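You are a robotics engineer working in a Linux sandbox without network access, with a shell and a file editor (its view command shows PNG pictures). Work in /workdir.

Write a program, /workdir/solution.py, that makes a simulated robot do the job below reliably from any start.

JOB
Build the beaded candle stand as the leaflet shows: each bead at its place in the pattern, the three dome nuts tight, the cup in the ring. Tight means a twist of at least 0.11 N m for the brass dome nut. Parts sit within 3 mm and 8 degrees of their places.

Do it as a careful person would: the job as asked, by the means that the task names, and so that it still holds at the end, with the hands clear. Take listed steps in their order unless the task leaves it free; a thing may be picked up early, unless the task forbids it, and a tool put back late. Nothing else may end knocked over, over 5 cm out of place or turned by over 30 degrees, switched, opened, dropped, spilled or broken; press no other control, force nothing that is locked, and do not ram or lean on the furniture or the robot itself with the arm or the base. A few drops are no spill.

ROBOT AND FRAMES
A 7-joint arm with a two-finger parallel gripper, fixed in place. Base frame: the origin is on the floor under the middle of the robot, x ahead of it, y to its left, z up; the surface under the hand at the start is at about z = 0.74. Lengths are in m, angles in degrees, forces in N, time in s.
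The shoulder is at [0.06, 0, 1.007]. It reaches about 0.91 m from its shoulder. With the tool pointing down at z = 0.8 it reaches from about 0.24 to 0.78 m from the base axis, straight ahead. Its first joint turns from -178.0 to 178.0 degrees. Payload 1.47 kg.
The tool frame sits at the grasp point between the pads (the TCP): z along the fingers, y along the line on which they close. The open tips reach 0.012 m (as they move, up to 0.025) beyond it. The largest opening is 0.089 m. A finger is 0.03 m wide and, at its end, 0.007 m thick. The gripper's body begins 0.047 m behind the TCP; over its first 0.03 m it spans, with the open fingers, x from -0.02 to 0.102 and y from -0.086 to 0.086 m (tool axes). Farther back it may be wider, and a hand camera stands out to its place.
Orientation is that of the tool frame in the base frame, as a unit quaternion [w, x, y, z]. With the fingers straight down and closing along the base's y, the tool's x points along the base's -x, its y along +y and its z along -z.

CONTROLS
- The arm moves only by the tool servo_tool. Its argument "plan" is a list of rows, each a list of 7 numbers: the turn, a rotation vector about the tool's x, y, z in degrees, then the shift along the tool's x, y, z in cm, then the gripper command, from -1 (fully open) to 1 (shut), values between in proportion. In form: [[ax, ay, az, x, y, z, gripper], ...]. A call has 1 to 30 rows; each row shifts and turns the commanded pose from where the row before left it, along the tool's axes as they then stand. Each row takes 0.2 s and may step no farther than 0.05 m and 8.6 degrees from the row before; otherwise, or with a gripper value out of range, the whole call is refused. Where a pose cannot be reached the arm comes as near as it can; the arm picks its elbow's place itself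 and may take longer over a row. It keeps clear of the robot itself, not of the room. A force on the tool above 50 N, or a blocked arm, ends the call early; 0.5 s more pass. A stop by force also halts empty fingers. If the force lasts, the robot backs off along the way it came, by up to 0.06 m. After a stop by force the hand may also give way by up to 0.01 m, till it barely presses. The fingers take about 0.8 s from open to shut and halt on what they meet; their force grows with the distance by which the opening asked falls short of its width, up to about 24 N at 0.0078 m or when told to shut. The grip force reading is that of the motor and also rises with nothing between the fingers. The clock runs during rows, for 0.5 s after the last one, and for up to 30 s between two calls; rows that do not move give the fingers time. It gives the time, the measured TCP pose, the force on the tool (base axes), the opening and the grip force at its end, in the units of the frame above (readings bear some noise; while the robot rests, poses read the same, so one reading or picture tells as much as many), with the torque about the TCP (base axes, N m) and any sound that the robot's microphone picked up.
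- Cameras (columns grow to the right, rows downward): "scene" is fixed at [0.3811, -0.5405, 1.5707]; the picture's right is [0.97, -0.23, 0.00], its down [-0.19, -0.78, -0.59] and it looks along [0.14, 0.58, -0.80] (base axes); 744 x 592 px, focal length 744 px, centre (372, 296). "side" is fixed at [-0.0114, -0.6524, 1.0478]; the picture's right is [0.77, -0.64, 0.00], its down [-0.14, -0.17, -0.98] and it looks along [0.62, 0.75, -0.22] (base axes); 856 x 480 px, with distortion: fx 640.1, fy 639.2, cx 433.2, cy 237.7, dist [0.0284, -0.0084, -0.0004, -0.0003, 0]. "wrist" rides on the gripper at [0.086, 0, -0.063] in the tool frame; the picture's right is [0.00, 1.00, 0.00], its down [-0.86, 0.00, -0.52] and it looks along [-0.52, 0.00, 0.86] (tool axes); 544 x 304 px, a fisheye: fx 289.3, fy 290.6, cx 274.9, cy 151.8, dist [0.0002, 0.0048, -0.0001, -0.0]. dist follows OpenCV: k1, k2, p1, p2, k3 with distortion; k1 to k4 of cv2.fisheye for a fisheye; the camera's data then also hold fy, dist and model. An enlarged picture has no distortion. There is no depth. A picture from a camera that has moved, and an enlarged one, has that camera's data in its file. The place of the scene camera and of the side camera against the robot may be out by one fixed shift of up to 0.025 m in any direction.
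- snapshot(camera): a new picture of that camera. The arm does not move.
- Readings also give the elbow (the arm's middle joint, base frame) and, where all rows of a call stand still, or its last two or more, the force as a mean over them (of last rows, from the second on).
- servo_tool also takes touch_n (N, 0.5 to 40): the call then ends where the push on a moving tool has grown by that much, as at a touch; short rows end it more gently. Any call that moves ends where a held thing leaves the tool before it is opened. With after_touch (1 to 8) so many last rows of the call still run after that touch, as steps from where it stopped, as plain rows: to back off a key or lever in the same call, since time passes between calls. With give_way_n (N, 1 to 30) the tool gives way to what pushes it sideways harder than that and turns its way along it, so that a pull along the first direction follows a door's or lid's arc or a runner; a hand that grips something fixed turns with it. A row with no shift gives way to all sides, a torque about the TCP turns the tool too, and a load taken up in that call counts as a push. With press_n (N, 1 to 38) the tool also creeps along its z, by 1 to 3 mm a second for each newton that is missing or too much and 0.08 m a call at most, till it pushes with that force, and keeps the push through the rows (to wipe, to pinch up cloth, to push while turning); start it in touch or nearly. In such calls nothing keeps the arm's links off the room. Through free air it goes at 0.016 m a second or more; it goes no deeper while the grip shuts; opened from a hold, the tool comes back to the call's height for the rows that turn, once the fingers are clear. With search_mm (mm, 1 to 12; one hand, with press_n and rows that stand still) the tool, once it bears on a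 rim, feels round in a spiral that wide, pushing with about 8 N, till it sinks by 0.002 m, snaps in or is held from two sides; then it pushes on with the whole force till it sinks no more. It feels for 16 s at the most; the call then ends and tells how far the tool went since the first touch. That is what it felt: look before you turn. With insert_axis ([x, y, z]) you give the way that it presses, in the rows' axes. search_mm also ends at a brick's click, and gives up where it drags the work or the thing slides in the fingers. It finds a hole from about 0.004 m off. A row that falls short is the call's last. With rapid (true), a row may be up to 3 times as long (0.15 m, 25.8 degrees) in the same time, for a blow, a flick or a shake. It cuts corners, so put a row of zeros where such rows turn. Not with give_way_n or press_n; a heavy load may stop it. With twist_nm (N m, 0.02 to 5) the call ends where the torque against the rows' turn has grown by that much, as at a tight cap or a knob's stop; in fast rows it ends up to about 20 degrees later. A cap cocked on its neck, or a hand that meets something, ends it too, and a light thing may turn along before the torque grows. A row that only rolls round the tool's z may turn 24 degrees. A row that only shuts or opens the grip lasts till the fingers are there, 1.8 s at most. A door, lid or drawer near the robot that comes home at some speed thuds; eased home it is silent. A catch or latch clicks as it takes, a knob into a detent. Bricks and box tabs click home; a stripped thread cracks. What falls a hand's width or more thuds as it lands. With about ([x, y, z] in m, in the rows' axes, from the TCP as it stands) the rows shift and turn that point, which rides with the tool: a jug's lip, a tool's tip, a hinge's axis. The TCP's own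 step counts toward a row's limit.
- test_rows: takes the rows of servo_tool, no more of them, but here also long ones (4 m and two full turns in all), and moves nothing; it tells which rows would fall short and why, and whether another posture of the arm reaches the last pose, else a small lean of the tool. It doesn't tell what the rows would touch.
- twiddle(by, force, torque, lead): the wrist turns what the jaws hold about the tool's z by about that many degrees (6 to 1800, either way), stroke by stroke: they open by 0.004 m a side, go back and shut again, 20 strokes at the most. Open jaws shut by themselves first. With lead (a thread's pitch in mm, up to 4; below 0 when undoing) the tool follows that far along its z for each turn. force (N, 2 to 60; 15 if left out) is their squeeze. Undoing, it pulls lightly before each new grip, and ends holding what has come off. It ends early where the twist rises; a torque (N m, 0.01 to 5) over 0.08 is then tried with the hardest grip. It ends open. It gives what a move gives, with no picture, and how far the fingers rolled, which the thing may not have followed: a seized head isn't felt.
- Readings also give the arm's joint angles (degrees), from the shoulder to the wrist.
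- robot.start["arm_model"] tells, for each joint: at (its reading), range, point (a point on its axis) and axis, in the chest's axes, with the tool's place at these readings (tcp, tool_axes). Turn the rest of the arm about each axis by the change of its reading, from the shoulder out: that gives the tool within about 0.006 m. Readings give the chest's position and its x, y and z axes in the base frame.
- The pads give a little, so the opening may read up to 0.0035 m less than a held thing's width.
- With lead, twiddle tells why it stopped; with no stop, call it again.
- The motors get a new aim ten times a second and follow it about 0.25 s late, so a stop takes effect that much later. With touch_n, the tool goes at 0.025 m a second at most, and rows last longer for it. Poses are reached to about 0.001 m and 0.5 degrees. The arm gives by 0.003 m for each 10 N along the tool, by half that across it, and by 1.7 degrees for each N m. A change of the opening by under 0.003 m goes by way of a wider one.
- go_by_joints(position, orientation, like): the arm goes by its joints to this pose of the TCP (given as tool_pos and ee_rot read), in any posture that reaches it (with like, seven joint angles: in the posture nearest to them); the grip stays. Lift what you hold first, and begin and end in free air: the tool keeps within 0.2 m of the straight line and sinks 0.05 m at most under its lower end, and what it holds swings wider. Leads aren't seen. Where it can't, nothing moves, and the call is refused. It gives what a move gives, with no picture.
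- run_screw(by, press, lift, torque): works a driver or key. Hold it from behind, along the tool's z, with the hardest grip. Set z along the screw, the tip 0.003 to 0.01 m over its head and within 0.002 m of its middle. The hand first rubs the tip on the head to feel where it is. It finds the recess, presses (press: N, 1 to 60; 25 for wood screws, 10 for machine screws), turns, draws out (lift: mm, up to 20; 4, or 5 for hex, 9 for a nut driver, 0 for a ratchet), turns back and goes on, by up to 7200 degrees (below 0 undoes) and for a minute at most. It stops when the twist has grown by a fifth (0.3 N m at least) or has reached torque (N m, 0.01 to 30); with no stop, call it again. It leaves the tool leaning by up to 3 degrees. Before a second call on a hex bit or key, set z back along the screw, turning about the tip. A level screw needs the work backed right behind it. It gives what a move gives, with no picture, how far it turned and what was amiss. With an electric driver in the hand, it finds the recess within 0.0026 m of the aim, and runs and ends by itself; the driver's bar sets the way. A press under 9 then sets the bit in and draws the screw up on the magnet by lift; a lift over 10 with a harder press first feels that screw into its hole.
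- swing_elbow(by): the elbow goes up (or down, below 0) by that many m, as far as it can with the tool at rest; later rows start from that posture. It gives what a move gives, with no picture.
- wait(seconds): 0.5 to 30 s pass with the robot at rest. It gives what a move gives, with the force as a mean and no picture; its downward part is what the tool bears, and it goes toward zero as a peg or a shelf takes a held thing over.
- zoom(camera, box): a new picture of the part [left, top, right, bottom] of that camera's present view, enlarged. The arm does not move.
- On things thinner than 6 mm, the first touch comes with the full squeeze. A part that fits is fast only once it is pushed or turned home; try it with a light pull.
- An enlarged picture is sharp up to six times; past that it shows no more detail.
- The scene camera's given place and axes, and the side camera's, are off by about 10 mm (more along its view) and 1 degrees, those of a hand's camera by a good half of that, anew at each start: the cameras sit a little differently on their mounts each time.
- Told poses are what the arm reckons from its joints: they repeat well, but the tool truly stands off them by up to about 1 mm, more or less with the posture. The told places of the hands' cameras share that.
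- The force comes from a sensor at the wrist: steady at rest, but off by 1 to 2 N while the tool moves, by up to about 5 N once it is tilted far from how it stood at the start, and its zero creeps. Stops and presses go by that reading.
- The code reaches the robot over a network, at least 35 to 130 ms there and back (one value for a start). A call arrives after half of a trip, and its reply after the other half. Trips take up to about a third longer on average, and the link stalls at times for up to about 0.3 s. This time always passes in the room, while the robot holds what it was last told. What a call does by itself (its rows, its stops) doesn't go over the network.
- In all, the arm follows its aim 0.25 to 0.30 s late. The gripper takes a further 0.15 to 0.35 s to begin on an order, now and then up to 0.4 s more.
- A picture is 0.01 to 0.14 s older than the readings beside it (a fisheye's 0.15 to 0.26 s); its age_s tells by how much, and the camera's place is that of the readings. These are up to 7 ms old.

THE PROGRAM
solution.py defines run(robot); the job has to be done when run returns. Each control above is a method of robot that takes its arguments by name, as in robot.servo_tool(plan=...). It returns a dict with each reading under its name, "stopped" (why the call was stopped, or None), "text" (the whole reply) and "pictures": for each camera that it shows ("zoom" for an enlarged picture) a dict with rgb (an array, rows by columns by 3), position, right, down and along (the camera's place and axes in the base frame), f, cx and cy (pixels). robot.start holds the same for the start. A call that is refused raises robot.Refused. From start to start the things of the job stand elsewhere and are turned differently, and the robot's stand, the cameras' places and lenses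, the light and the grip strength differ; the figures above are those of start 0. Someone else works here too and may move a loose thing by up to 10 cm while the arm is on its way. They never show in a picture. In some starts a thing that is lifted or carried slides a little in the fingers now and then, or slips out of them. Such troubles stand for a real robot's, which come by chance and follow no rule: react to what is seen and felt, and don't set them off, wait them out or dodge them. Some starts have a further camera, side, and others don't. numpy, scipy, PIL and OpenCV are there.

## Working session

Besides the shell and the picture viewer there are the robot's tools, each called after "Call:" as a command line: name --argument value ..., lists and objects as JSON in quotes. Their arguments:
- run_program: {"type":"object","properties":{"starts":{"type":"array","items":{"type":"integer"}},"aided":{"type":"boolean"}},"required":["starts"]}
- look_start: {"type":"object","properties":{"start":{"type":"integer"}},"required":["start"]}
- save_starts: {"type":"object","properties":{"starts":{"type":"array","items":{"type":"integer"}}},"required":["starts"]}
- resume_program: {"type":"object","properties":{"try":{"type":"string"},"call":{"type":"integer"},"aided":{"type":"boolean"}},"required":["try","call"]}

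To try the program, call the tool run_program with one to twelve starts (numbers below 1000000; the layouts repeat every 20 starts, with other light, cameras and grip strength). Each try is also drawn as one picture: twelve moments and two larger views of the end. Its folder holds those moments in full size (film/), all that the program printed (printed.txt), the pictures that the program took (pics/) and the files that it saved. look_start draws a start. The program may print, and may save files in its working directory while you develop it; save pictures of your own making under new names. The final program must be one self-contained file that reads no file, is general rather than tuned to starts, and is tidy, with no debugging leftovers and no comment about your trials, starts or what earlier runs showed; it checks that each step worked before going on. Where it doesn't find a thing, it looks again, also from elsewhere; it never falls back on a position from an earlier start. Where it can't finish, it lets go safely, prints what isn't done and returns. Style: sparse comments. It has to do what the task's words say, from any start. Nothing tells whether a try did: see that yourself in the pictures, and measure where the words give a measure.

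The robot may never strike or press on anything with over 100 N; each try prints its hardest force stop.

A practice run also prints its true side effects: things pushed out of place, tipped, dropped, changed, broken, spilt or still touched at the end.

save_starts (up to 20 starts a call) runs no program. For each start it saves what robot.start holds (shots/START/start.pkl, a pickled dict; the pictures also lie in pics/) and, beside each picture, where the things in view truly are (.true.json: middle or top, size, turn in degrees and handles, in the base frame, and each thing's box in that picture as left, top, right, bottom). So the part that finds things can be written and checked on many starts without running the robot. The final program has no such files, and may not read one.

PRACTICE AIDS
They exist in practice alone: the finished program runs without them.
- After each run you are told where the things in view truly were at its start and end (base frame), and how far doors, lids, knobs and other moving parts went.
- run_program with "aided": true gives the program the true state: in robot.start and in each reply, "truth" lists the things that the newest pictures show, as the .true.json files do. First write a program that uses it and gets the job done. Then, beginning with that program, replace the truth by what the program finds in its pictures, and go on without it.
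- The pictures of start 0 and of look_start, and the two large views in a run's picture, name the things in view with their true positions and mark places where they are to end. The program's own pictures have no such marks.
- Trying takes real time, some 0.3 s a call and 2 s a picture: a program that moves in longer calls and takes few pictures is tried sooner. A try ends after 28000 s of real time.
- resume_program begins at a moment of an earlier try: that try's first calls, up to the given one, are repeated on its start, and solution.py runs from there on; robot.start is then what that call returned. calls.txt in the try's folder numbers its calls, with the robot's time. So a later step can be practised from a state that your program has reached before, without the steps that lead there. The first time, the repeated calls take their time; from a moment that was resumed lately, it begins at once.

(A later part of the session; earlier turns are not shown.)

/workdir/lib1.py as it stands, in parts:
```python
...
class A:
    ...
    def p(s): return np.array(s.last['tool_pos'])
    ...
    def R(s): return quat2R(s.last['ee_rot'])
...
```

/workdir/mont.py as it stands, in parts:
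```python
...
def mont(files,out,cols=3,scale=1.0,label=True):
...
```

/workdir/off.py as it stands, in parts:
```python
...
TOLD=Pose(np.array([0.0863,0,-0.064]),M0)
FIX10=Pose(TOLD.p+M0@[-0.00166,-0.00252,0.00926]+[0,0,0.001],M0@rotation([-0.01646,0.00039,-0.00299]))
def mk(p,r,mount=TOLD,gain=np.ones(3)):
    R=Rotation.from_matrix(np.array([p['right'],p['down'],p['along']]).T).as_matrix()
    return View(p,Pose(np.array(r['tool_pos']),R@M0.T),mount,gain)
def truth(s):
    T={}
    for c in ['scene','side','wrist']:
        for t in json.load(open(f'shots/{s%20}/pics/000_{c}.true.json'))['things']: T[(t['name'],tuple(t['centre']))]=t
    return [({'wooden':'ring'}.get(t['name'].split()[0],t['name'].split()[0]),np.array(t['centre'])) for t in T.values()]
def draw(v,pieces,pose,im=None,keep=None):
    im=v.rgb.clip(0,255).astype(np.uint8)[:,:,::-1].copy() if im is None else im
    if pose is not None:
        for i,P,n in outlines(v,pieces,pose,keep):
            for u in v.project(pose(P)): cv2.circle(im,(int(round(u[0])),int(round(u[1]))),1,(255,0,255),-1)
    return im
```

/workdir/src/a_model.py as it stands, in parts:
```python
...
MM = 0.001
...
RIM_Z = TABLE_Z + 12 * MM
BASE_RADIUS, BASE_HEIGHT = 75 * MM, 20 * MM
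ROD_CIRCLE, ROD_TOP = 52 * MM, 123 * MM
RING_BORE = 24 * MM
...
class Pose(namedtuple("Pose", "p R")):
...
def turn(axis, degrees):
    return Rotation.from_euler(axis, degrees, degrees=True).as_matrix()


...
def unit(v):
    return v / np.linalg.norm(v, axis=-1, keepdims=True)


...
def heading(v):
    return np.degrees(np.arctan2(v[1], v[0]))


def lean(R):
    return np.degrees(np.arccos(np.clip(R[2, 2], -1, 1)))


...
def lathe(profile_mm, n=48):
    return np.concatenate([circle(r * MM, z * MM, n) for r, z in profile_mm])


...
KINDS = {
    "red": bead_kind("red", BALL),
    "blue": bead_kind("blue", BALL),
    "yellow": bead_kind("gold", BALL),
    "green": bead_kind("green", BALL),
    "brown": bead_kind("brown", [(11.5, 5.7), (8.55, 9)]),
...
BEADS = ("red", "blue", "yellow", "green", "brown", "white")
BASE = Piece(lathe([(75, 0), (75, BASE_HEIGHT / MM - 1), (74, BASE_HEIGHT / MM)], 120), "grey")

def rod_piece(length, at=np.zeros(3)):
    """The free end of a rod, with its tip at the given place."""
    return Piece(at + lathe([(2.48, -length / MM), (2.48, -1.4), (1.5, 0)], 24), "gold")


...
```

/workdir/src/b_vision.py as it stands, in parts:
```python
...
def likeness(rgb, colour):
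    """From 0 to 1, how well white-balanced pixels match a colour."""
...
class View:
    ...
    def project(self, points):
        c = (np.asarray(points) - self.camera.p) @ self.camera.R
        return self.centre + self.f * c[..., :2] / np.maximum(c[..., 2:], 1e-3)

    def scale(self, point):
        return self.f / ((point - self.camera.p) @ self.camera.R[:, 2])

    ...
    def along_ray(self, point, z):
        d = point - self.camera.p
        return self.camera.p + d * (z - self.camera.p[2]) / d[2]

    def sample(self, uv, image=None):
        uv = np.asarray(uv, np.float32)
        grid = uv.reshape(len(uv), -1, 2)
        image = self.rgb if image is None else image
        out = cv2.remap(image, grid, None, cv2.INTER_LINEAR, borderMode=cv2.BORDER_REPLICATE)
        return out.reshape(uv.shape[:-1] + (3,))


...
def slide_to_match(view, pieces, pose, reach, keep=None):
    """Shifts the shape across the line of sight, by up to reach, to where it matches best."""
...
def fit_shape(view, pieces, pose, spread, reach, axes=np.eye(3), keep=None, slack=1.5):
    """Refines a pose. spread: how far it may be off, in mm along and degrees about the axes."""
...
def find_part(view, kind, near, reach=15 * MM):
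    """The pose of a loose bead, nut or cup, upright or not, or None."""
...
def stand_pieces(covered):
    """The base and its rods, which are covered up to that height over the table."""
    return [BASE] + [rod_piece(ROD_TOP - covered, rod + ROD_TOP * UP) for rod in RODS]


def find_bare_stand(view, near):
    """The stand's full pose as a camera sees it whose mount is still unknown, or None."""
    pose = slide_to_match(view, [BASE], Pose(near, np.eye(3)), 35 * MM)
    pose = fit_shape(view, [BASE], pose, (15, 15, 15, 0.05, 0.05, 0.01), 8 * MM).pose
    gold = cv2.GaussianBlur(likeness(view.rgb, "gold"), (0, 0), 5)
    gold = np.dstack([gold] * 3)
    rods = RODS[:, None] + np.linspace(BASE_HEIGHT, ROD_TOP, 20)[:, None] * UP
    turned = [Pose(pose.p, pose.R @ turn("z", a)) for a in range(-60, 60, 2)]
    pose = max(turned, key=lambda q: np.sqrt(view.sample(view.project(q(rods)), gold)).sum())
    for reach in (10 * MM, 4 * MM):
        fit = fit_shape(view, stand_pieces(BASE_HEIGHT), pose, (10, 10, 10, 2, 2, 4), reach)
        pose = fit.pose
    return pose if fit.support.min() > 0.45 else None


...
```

View /workdir/tmp/a.png

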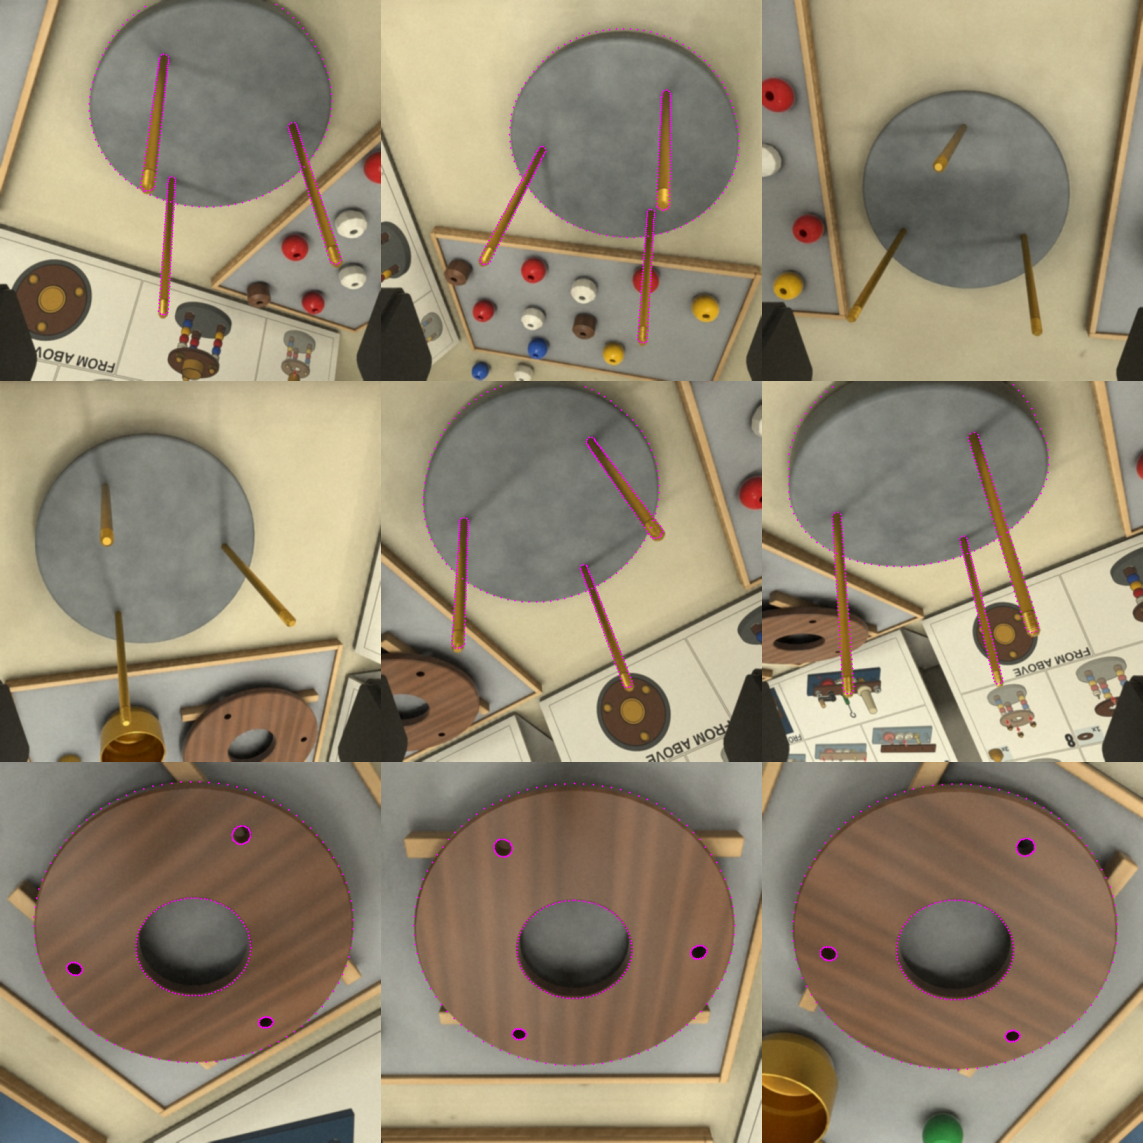

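```bash
cd /workdir; cat > t11.py <<'E'
from off import *
g=np.array([1.004,1,.966])
L3=pickle.load(open('runs/003_start10/log.pkl','rb'))
ims=[]
for l in L3[9:15]:
    view=mk(l[1],l[2],TOLD,g); near=np.array([0.61,-0.025,0.74])
    pose = slide_to_match(view, [BASE], Pose(near, np.eye(3)), 35 * MM)
    pose = fit_shape(view, [BASE], pose, (15, 15, 15, 0.05, 0.05, 0.01), 8 * MM).pose
    gold = cv2.GaussianBlur(likeness(view.rgb, "gold"), (0, 0), 5)
    gold = np.dstack([gold] * 3)
    rods = RODS[:, None] + np.linspace(BASE_HEIGHT, ROD_TOP, 20)[:, None] * UP
    turned = [Pose(pose.p, pose.R @ turn("z", a)) for a in range(-60, 60, 2)]
    pose = max(turned, key=lambda q: np.sqrt(view.sample(view.project(q(rods)), gold)).sum())
    a=draw(view,stand_pieces(BASE_HEIGHT),pose)
    for reach in (10 * MM, 4 * MM):
        fit = fit_shape(view, stand_pieces(BASE_HEIGHT), pose, (10, 10, 10, 2, 2, 4), reach)
        pose = fit.pose
        print(fit.support.round(2),pose.p.round(4),lean(pose.R),heading(pose.R[:,0]))
    if l is L3[11] or l is L3[12]: ims+=[a,draw(view,stand_pieces(BASE_HEIGHT),pose)]
mont.mont(ims,'tmp/a.png',2,1.0)
E
python3 t11.py
```

```text
[0.75 0.94 0.93 0.97] [ 0.5987 -0.0222  0.7456] 0.8697659917746082 0.37622326945065543
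[0.75 0.95 0.94 0.98] [ 0.5987 -0.0222  0.7456] 0.900971603925988 0.37199678063372943
[0.62 0.97 0.93 0.93] [ 0.6025 -0.0273  0.7458] 1.0340494928115473 0.058474800571435115
[0.62 0.97 0.93 0.93] [ 0.6025 -0.0273  0.7458] 1.0383018580506551 0.05916916045195969
[0.94 0.94 0.95 0.38] [ 0.6107 -0.0225  0.7471] 0.49287486241248313 0.3978685813230232
[0.94 0.94 0.95 0.37] [ 0.6107 -0.0225  0.7471] 0.49276963740198926 0.39939326808388254
[0.87 0.85 0.37 0.94] [ 0.6059 -0.015   0.7468] 0.4624769603095099 0.38866076978691155
[0.87 0.85 0.36 0.94] [ 0.6059 -0.015   0.7468] 0.4636397469584687 0.39041610506694424
[0.77 0.91 0.93 0.95] [ 0.6003 -0.0161  0.7462] 0.6604554041485801 0.3404234610560667
[0.77 0.93 0.94 0.95] [ 0.6003 -0.0161  0.7463] 0.6775692952893332 0.34172337694172694
[0.64 0.93 0.96 0.94] [ 0.598  -0.0152  0.743 ] 0.9039172478613203 0.37001855722637333
[0.63 0.94 0.96 0.94] [ 0.598  -0.0152  0.743 ] 0.9221387056263511 0.3696891395016552
```

View /workdir/tmp/a.png

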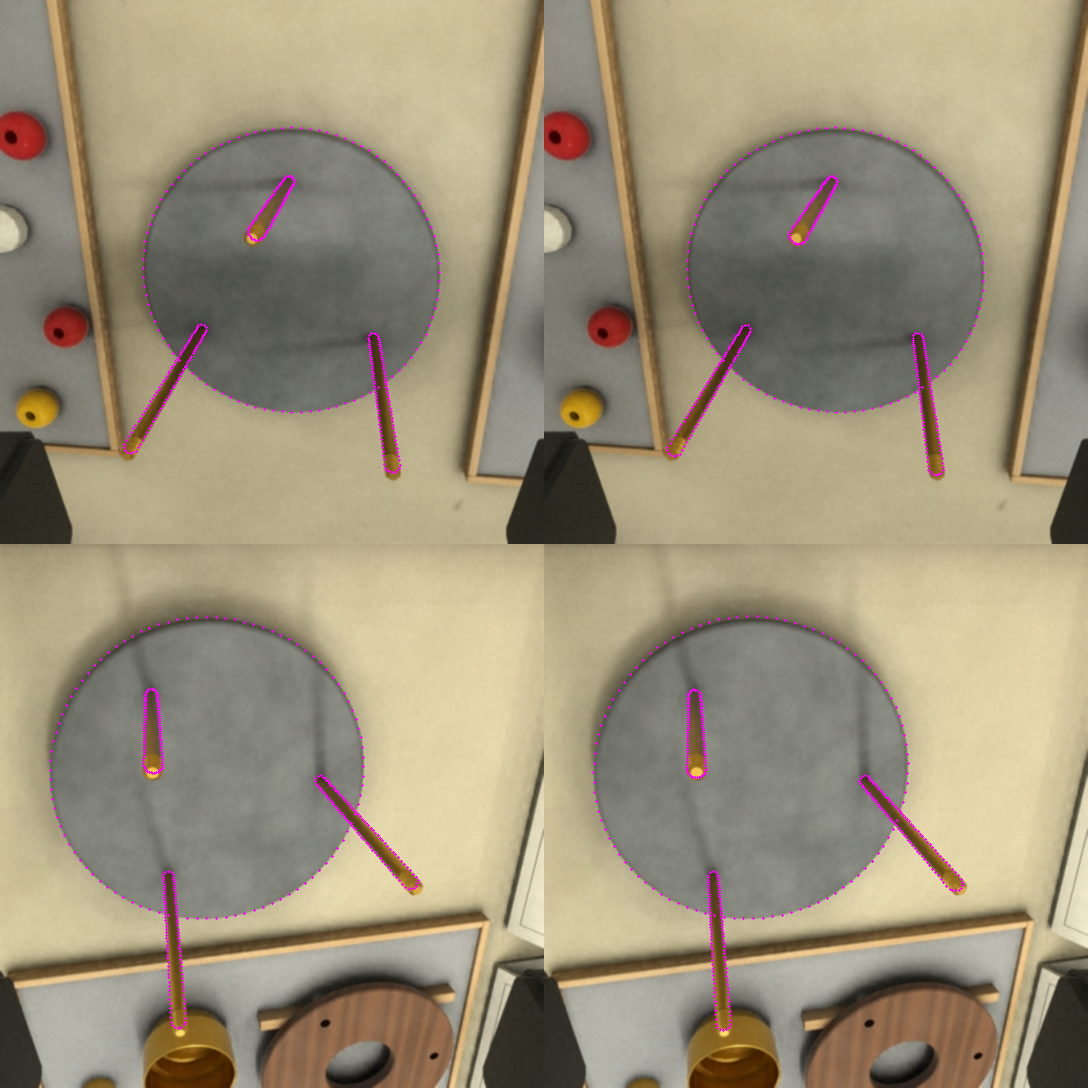

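```bash
cd /workdir; cat > t12.py <<'E'
from off import *
g=np.array([1.004,1,.966])
L3=pickle.load(open('runs/003_start10/log.pkl','rb'))
L5=pickle.load(open('runs/005_start10/log.pkl','rb'))
ims=[]
for l in L5[11:17]:
    v=mk(l[1],l[2],FIX10,g); print(v.hand.p,round(heading(v.hand.R[:,0])),v.scale(np.array([0.5795,0.0246,0.863]))*MM)
    tip=np.array([0.5795,0.0246,0.863])
    f=fit_shape(v,[rod_piece(0.05)],Pose(tip,np.eye(3)),(3,3,0.01,0.3,0.3,0.01),2*MM)
    print(f.pose.p,f.support)
    ims.append(draw(v,[rod_piece(0.05)],f.pose))
mont.mont(ims,'tmp/a.png',3,0.8)
E
python3 t12.py
```

```text
[0.6013 0.0227 0.937 ] 150 11.98678777495242
[0.58004426 0.02389878 0.86300006] [0.78727115]
[0.5988 0.0217 0.9376] 90 11.2459737288183
[0.5793995  0.02475394 0.8629999 ] [0.80661681]
[0.5963 0.0246 0.9373] 0 10.616032307013784
[0.5796175  0.02490514 0.86300031] [0.90928019]
[0.6219 0.0248 0.9343] 0 10.212236360862715
[0.57945839 0.02490166 0.86300037] [0.93094477]
[0.5998 0.028  0.9376] -90 11.237569953727897
[0.58098385 0.02624253 0.86299996] [0.71737823]
[ 0.55   -0.1498  0.9506] -90 1.1237432872576751
[0.57777764 0.02476645 0.86299998] [0.92903277]
```

View /workdir/tmp/a.png

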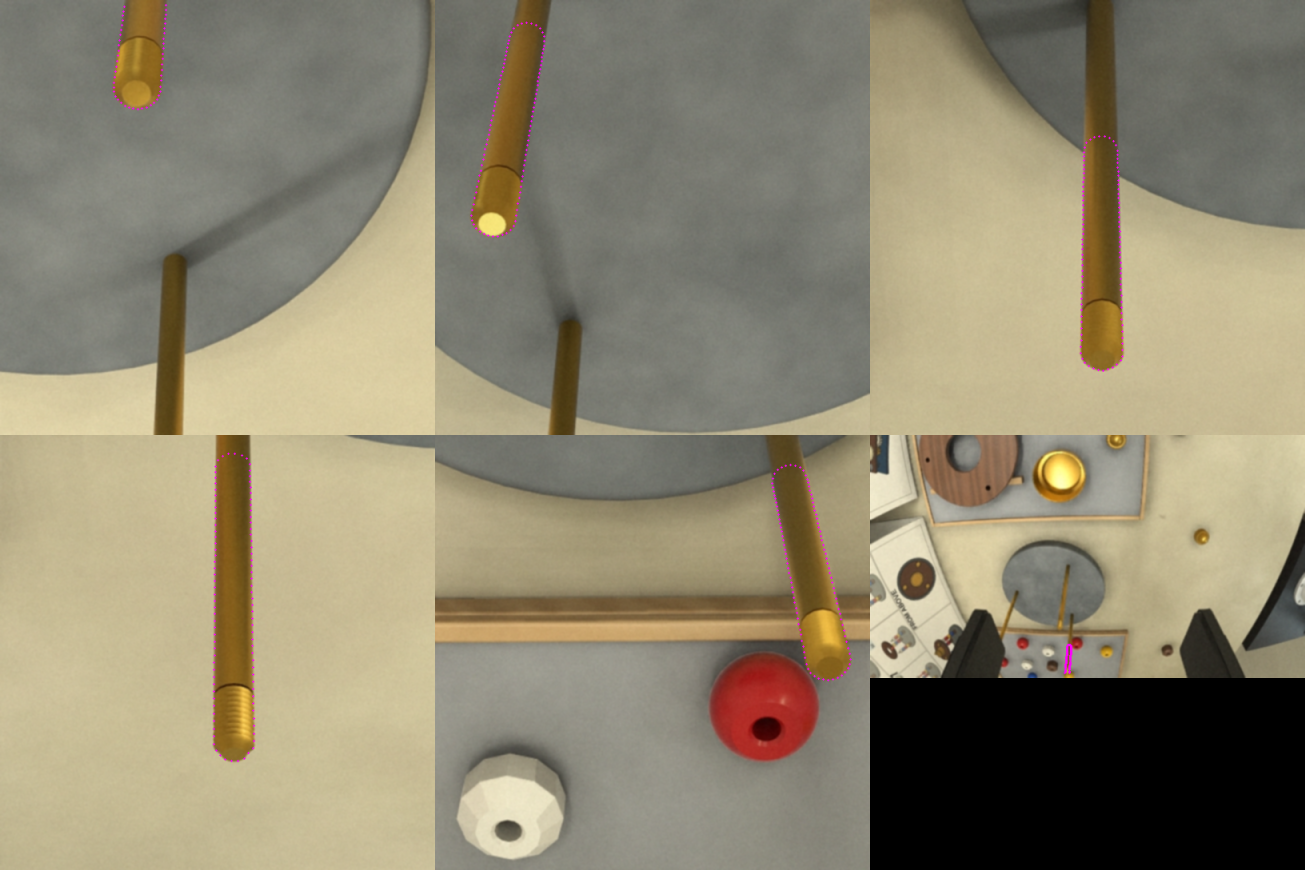

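```bash
cd /workdir; cat > t13.py <<'E'
from off import *
g=np.array([1.004,1,.966])
L3=pickle.load(open('runs/003_start10/log.pkl','rb'))
V=[mk(l[1],l[2],FIX10,g) for l in L3[9:15]]
def pieces(q):
    top,bh,rs,br,rt=q
    B=Piece(lathe([(br,0),(br,bh-1),(br-1,bh)],120),'grey')
    return [B]+[Piece(rod+lathe([(rs,bh),(rt,top-1.4),(1.5,top)],24),'gold') for rod in RODS]
q=np.array([123,20,2.4,75,2.48])
P=[Pose(np.array([0.6058,-0.0208,0.74]),np.eye(3))]*6
def score(q,P):
    F=[fit_shape(v,pieces(q),p,(5,5,5,2,2,2),3*MM,slack=1.0) for v,p in zip(V,P)]
    return sum(f.score for f in F),F
s,F=score(q,P);P=[f.pose for f in F]
for it in range(4):
    for i,st in enumerate([0.5,0.5,0.05,0.2,0.05]):
        c=[]
        for k in range(-4,5):
            qq=q.copy();qq[i]+=k*st/(1+it//2); c.append((score(qq,P)[0],qq[i]))
        q[i]=max(c)[1]
        if it==3: print(i,np.round(c,2).T)
    s,F=score(q,P);P=[f.pose for f in F];print(q,s)
for f in F: print(f.support.round(2),f.pose.p.round(4),round(lean(f.pose.R),2))
E
python3 t13.py
```

```text
[125.    19.5    2.4   74.8    2.43] 10.607383339311257
[124.5   19.5    2.4   74.8    2.48] 10.655190213685461
[124.5    19.25    2.375  74.8     2.48 ] 10.691443708230793
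0 [[ 10.36  10.48  10.6   10.68  10.69  10.63  10.5   10.37  10.25]
 [123.5  123.75 124.   124.25 124.5  124.75 125.   125.25 125.5 ]]
1 [[10.31 10.43 10.51 10.63 10.69 10.67 10.59 10.42 10.29]
 [18.25 18.5  18.75 19.   19.25 19.5  19.75 20.   20.25]]
2 [[10.52 10.6  10.65 10.68 10.69 10.68 10.66 10.61 10.57]
 [ 2.28  2.3   2.33  2.35  2.38  2.4   2.42  2.45  2.48]]
3 [[10.14 10.34 10.52 10.63 10.69 10.64 10.5  10.31 10.09]
 [74.4  74.5  74.6  74.7  74.8  74.9  75.   75.1  75.2 ]]
4 [[10.51 10.6  10.66 10.69 10.69 10.66 10.6  10.53 10.42]
 [ 2.38  2.4   2.43  2.46  2.48  2.5   2.53  2.56  2.58]]
[124.5    19.25    2.375  74.8     2.48 ] 10.688220029578314
[0.76 0.97 0.97 0.99] [ 0.6068 -0.0195  0.7389] 0.29
[0.68 0.98 0.89 0.96] [ 0.6056 -0.0196  0.7386] 0.36
[0.92 0.98 0.98 0.31] [ 0.6056 -0.02    0.7393] 0.53
[0.83 0.79 0.3  0.98] [ 0.6058 -0.0208  0.7386] 0.61
[0.76 0.96 0.99 0.98] [ 0.6067 -0.0201  0.7389] 0.37
[0.67 0.9  0.97 0.92] [ 0.6067 -0.0212  0.7387] 0.48
```

```bash
cd /workdir; python3 - <<'E'
import re
p='src/a_model.py'; s=open(p).read()
s=s.replace("BASE_RADIUS, BASE_HEIGHT = 75 * MM, 20 * MM","BASE_RADIUS, BASE_HEIGHT = 75 * MM, 19.3 * MM").replace("52 * MM, 123 * MM","52 * MM, 124.5 * MM")
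s=s.replace("[(75, 0), (75, BASE_HEIGHT / MM - 1), (74, BASE_HEIGHT / MM)]","[(74.8, 0), (74.8, 18.3), (73.8, 19.3)]").replace("[(2.48, -length / MM), (2.48, -1.4)","[(2.4, -length / MM), (2.48, -1.4)")
open(p,'w').write(s)
p='src/b_vision.py'; s=open(p).read()
s=s.replace("return pose if fit.support.min() > 0.45 else None","return pose if fit.support[0] > 0.4 and np.median(fit.support[1:]) > 0.55 else None")
open(p,'w').write(s)
E
python3 t10.py | head -9
cat > t14.py <<'E'
from off import *
g=np.array([1.004,1,.966])
L5=pickle.load(open('runs/005_start10/log.pkl','rb'));L6=pickle.load(open('runs/006_start10/log.pkl','rb'))
T=truth(10);ims=[]
rng=np.random.default_rng(0)
for l in L5[:11]+L6[:4]+L6[5:9]:
    v=mk(l[1],l[2],FIX10,g); k=l[0]
    if k in BEADS:
        c=min([c for kk,c in T if kk==k],key=lambda c:np.linalg.norm(v.project(c)-272))
    else:
        c=v.along_ray(v.camera.p+v.camera.R@np.r_[(272-v.centre)/v.f,1],0.749 if k=='nut' else 0.765)
    t0=time.process_time(); p=find_part(v,k,c+np.r_[rng.uniform(-.007,.007,2),0])
    print(k,c.round(4),p and (((p.p-c)*1e3).round(1),round(lean(p.R),1)),round(time.process_time()-t0,2),round(v.scale(c)*MM,1))
    im=draw(v,KINDS[k].pieces,p); ims.append(im)
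mont.mont(ims,'tmp/a.png',5,0.55)
E
python3 t14.py
```

```text
[1.00385114 1.         0.96626644]
base [ 0.5718 -0.0502  0.9228] -150 (array([ 0.5988, -0.0221,  0.7461]), 0.67, 0.3) 0.03
base [ 0.5966 -0.0645  0.9255] -89 (array([ 0.6026, -0.0269,  0.746 ]), 0.63, 0.1) 0.04
base [ 0.6238 -0.0369  0.9341] 0 (array([ 0.6108, -0.0225,  0.7481]), 0.4, 0.3) 0.04
base [ 0.5951 -0.008   0.932 ] 90 (array([ 0.6059, -0.0151,  0.7476]), 0.28, 0.3) 0.04
base [ 0.5718 -0.0222  0.9256] 150 (array([ 0.6004, -0.0161,  0.7471]), 0.61, 0.4) 0.04
base [0.5332 0.0056 0.8977] 144 (array([ 0.5982, -0.0153,  0.7434]), 0.67, 0.4) 0.04
[ 0.08248882 -0.00095372 -0.0558441 ] [ 0.08365233 -0.00166    -0.05377569] [ 0.41840397 -0.19128719  0.30431951] [ 0.60599009 -0.01999893  0.74      ] 0.07664878630742085 0.00027387109342008105
ring [ 0.6779 -0.2087  0.8739] 140 (array([ 0.6911, -0.2201,  0.7622]), 0.51, 0.3) 0.02
brown [0.4   0.149 0.749] (array([-0.2,  0.6,  1. ]), 0.6) 0.03 13.3
brown [0.4   0.149 0.749] (array([0.6, 0.2, 1. ]), 0.4) 0.02 13.3
brown [0.4   0.149 0.749] (array([-1. , -0. , -0.4]), 0.5) 0.02 13.4
yellow [0.524 0.128 0.757] (array([-0.9, -0.1, -0.1]), 0.1) 0.02 13.3
yellow [0.524 0.128 0.757] (array([-0.7,  0. , -0. ]), 0.1) 0.02 13.3
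yellow [0.524 0.128 0.757] (array([-1.7, -1.3, -0.9]), 0.4) 0.02 13.3
blue [0.543 0.306 0.751] (array([ 0.3, -2.6, -2.4]), 0.0) 0.34 13.4
blue [0.543 0.306 0.751] (array([-0.1, -0.1,  0.3]), 81.8) 0.36 13.3
white [0.686 0.185 0.757] (array([-0.1, -0.8, -1.8]), 0.4) 0.05 13.4
white [0.686 0.185 0.757] (array([-0.7, -0.8, -1.1]), 0.4) 0.05 13.4
white [0.686 0.185 0.757] (array([ 0.7, -1.5, -0.4]), 0.3) 0.05 13.4
nut [ 0.3981 -0.1001  0.749 ] (array([ 1.9, -1.2,  0.2]), 0.3) 0.02 13.4
nut [ 0.4008 -0.0988  0.749 ] (array([-0.3, -2.1,  1.1]), 0.1) 0.02 13.5
nut [ 0.4011 -0.0988  0.749 ] (array([-3. , -2.4, -0.6]), 0.4) 0.26 13.6
nut [ 0.4016 -0.1017  0.749 ] (array([-1.2,  0.6,  0.6]), 0.0) 0.02 13.6
cup [ 0.5913 -0.1956  0.765 ] None 0.01 7.0
cup [ 0.5917 -0.1919  0.765 ] (array([-12.9,   7. ,  -2.3]), 0.1) 0.01 7.0
cup [ 0.5876 -0.1916  0.765 ] (array([-6.4,  4.6, -1.9]), 0.3) 0.01 7.1
cup [ 0.5835 -0.1909  0.765 ] (array([ 0.4,  3.5, -0.6]), 0.2) 0.01 7.2
```

View /workdir/tmp/a.png

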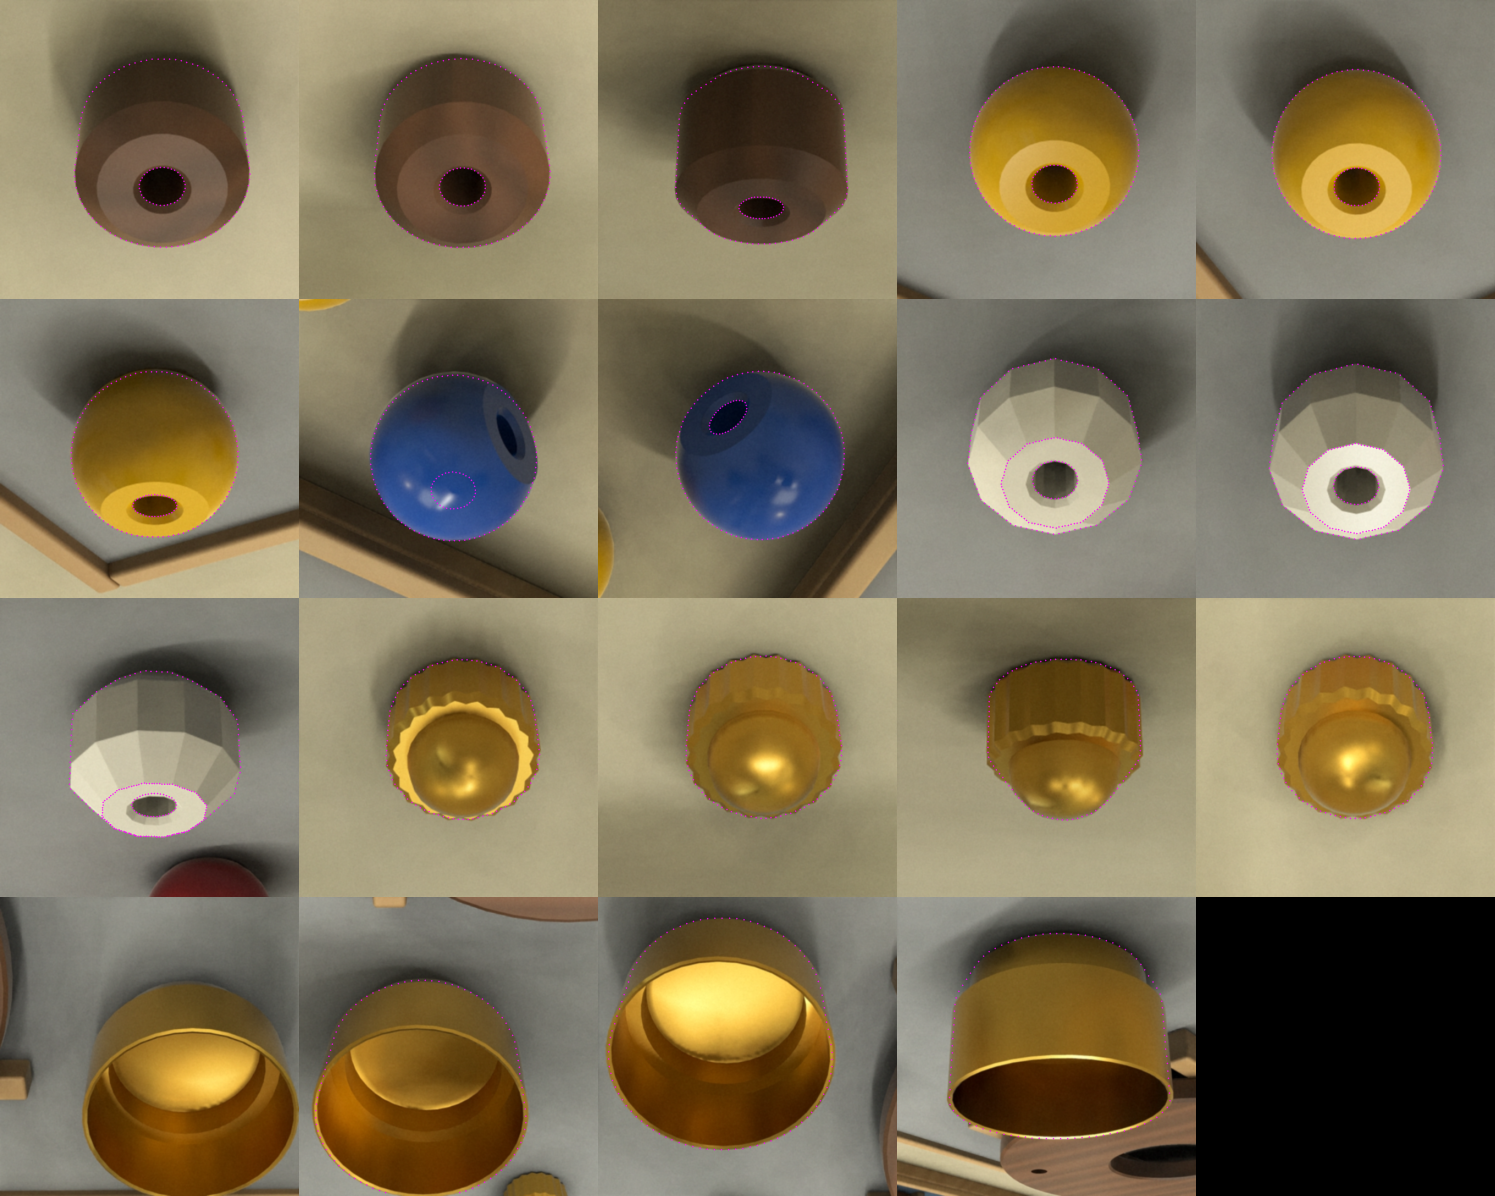

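```bash
cd /workdir; cat > t15.py <<'E'
from off import *
g=np.array([1.004,1,.966])
L3=pickle.load(open('runs/003_start10/log.pkl','rb'))
L=pickle.load(open('runs/007_start10/log.pkl','rb'))
ims=[]
for l in (L3[8],L3[1],L[4],L[1]):
    ims.append(l[1]['rgb'][:,:,::-1]); print(l[1]['rgb'].shape)
ims.append(cv2.resize(cv2.imread('shots/17/pics/000_scene.png')[:544,200:],(544,544)))
ims.append(cv2.resize(cv2.imread('shots/10/pics/000_scene.png')[:544,200:],(544,544)))
mont.mont(ims,'tmp/a.png',3,1.0)
E
python3 t15.py
```

```text
(544, 544, 3)
(544, 544, 3)
(544, 544, 3)
(544, 544, 3)
```

View /workdir/tmp/a.png

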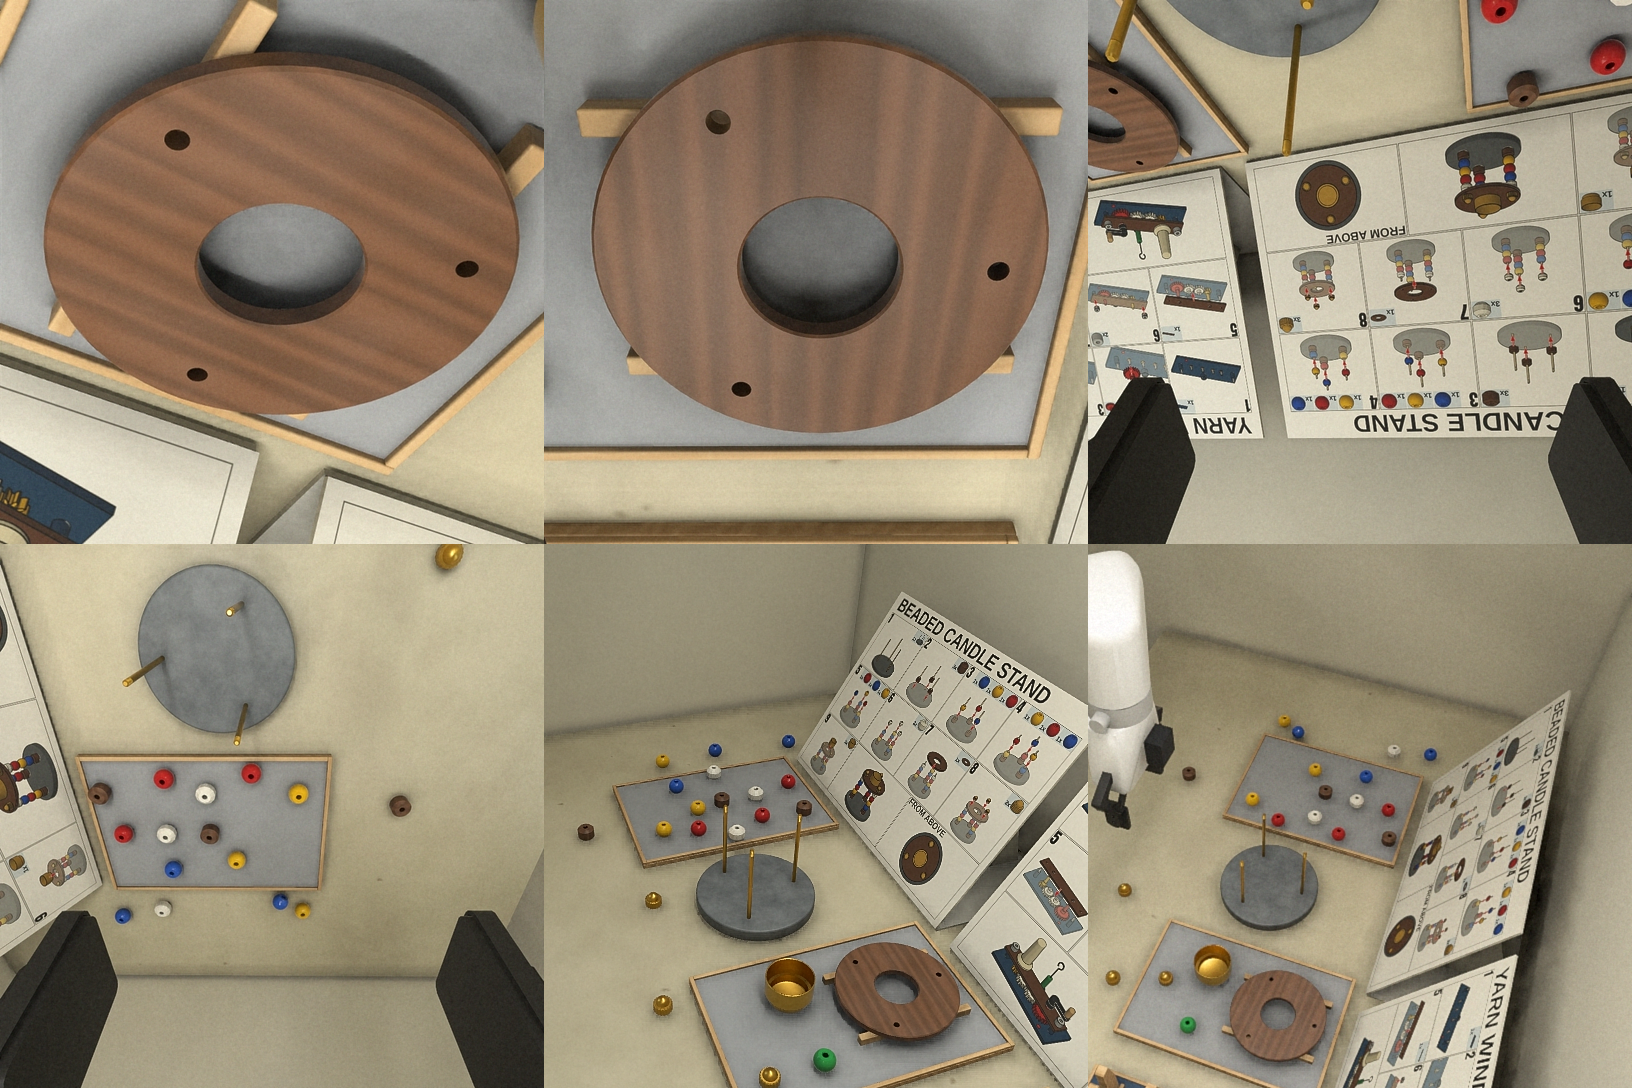

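```bash
cd /workdir; cat > t16.py <<'E'
from off import *
g=np.array([1.004,1,.966])
L3=pickle.load(open('runs/003_start10/log.pkl','rb'))
L5=pickle.load(open('runs/005_start10/log.pkl','rb'))
L=pickle.load(open('runs/007_start10/log.pkl','rb'))
v=mk(L[4][1],L[4][2],FIX10)
sc=pickle.load(open('shots/10/start.pkl','rb'))['pictures']['scene']
def ray(v,u): return v.camera.p,unit(v.camera.R@np.r_[(np.array(u)-v.centre)/v.f,1])
def rs(u): return np.array(sc['position']),unit(np.array(sc['along'])+np.array(sc['right'])*(u[0]-sc['cx'])/sc['f']+np.array(sc['down'])*(u[1]-sc['cy'])/sc['f'])
def tri(*R):
    A=sum(np.eye(3)-np.outer(d,d) for o,d in R);b=sum((np.eye(3)-np.outer(d,d))@o for o,d in R);return np.linalg.solve(A,b)
def onz(r,z): return r[0]+r[1]*(z-r[0][2])/r[1][2]
print(tri(ray(v,(159,160)),rs((480,451))),onz(ray(v,(159,160)),.744),tri(ray(v,(200,437)),rs((648,386))),onz(rs((540,239)),.744),onz(ray(v,(540,101)),.744))
ims=[]
for i in (15,5,6):
    v=mk(L5[i][1],L5[i][2],FIX10,g); ims.append(L5[i][1]['rgb'][:,:,::-1]); print(v.camera.p)
ims.append(L3[1][1]['rgb'][:,:,::-1])
mont.mont(ims,'tmp/a.png',2,1.0)
v=mk(L5[15][1],L5[15][2],FIX10,g)
col=v.rgb[170:270,90:130].mean(1); 
for y in range(0,100,2): print(170+y,col[y].round(),onz(ray(v,(110,170+y)),.74).round(4),onz(ray(v,(110,170+y)),.752).round(4)) if 20<y<96 else 0
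E
python3 t16.py
```

```text
[ 0.80503432 -0.12877472  0.74806814] [ 0.79510534 -0.13747724  0.744     ] [ 0.97461983 -0.13364421  1.01737069] [0.80477085 0.31708766 0.744     ] [0.803881   0.21752968 0.744     ]
[ 0.60122338 -0.05574583  0.99123677]
[0.58689652 0.23914614 0.83958997]
[0.50223722 0.37576931 0.87967039]
192 [155. 144. 111.] [0.6277 0.0848 0.74  ] [0.6265 0.0781 0.752 ]
194 [152. 140. 108.] [0.6278 0.0852 0.74  ] [0.6265 0.0785 0.752 ]
196 [149. 137. 105.] [0.6278 0.0856 0.74  ] [0.6265 0.0788 0.752 ]
198 [144. 133. 102.] [0.6278 0.086  0.74  ] [0.6265 0.0792 0.752 ]
200 [138. 126.  97.] [0.6278 0.0864 0.74  ] [0.6266 0.0796 0.752 ]
202 [119. 107.  80.] [0.6278 0.0867 0.74  ] [0.6266 0.0799 0.752 ]
204 [107.  91.  63.] [0.6279 0.0871 0.74  ] [0.6266 0.0803 0.752 ]
206 [112.  90.  58.] [0.6279 0.0875 0.74  ] [0.6266 0.0807 0.752 ]
208 [114.  90.  57.] [0.6279 0.0879 0.74  ] [0.6266 0.0811 0.752 ]
210 [114.  90.  56.] [0.6279 0.0883 0.74  ] [0.6267 0.0814 0.752 ]
212 [114.  91.  57.] [0.6279 0.0887 0.74  ] [0.6267 0.0818 0.752 ]
214 [114.  91.  57.] [0.628  0.0891 0.74  ] [0.6267 0.0822 0.752 ]
216 [116.  92.  58.] [0.628  0.0895 0.74  ] [0.6267 0.0825 0.752 ]
218 [119.  94.  59.] [0.628  0.0899 0.74  ] [0.6267 0.0829 0.752 ]
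220 [131. 103.  65.] [0.628  0.0903 0.74  ] [0.6267 0.0833 0.752 ]
222 [153. 124.  81.] [0.6281 0.0907 0.74  ] [0.6268 0.0837 0.752 ]
224 [153. 124.  82.] [0.6281 0.0911 0.74  ] [0.6268 0.084  0.752 ]
226 [126. 100.  62.] [0.6281 0.0915 0.74  ] [0.6268 0.0844 0.752 ]
228 [122.  96.  59.] [0.6281 0.0919 0.74  ] [0.6268 0.0848 0.752 ]
230 [122.  95.  57.] [0.6281 0.0923 0.74  ] [0.6268 0.0852 0.752 ]
232 [140. 110.  67.] [0.6282 0.0926 0.74  ] [0.6269 0.0856 0.752 ]
234 [177. 142.  92.] [0.6282 0.093  0.74  ] [0.6269 0.0859 0.752 ]
236 [205. 168. 113.] [0.6282 0.0934 0.74  ] [0.6269 0.0863 0.752 ]
238 [213. 175. 120.] [0.6282 0.0938 0.74  ] [0.6269 0.0867 0.752 ]
240 [206. 167. 111.] [0.6282 0.0942 0.74  ] [0.6269 0.0871 0.752 ]
242 [205. 165. 109.] [0.6283 0.0946 0.74  ] [0.627  0.0875 0.752 ]
244 [205. 166. 109.] [0.6283 0.095  0.74  ] [0.627  0.0878 0.752 ]
246 [205. 165. 109.] [0.6283 0.0955 0.74  ] [0.627  0.0882 0.752 ]
248 [205. 166. 109.] [0.6283 0.0959 0.74  ] [0.627  0.0886 0.752 ]
250 [204. 166. 109.] [0.6283 0.0963 0.74  ] [0.627 0.089 0.752]
252 [205. 165. 109.] [0.6284 0.0967 0.74  ] [0.6271 0.0894 0.752 ]
254 [205. 166. 109.] [0.6284 0.0971 0.74  ] [0.6271 0.0898 0.752 ]
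256 [196. 161. 108.] [0.6284 0.0975 0.74  ] [0.6271 0.0902 0.752 ]
258 [163. 140. 104.] [0.6284 0.0979 0.74  ] [0.6271 0.0905 0.752 ]
260 [143. 137. 120.] [0.6284 0.0983 0.74  ] [0.6271 0.0909 0.752 ]
262 [142. 141. 129.] [0.6285 0.0987 0.74  ] [0.6272 0.0913 0.752 ]
264 [146. 144. 134.] [0.6285 0.0991 0.74  ] [0.6272 0.0917 0.752 ]
```

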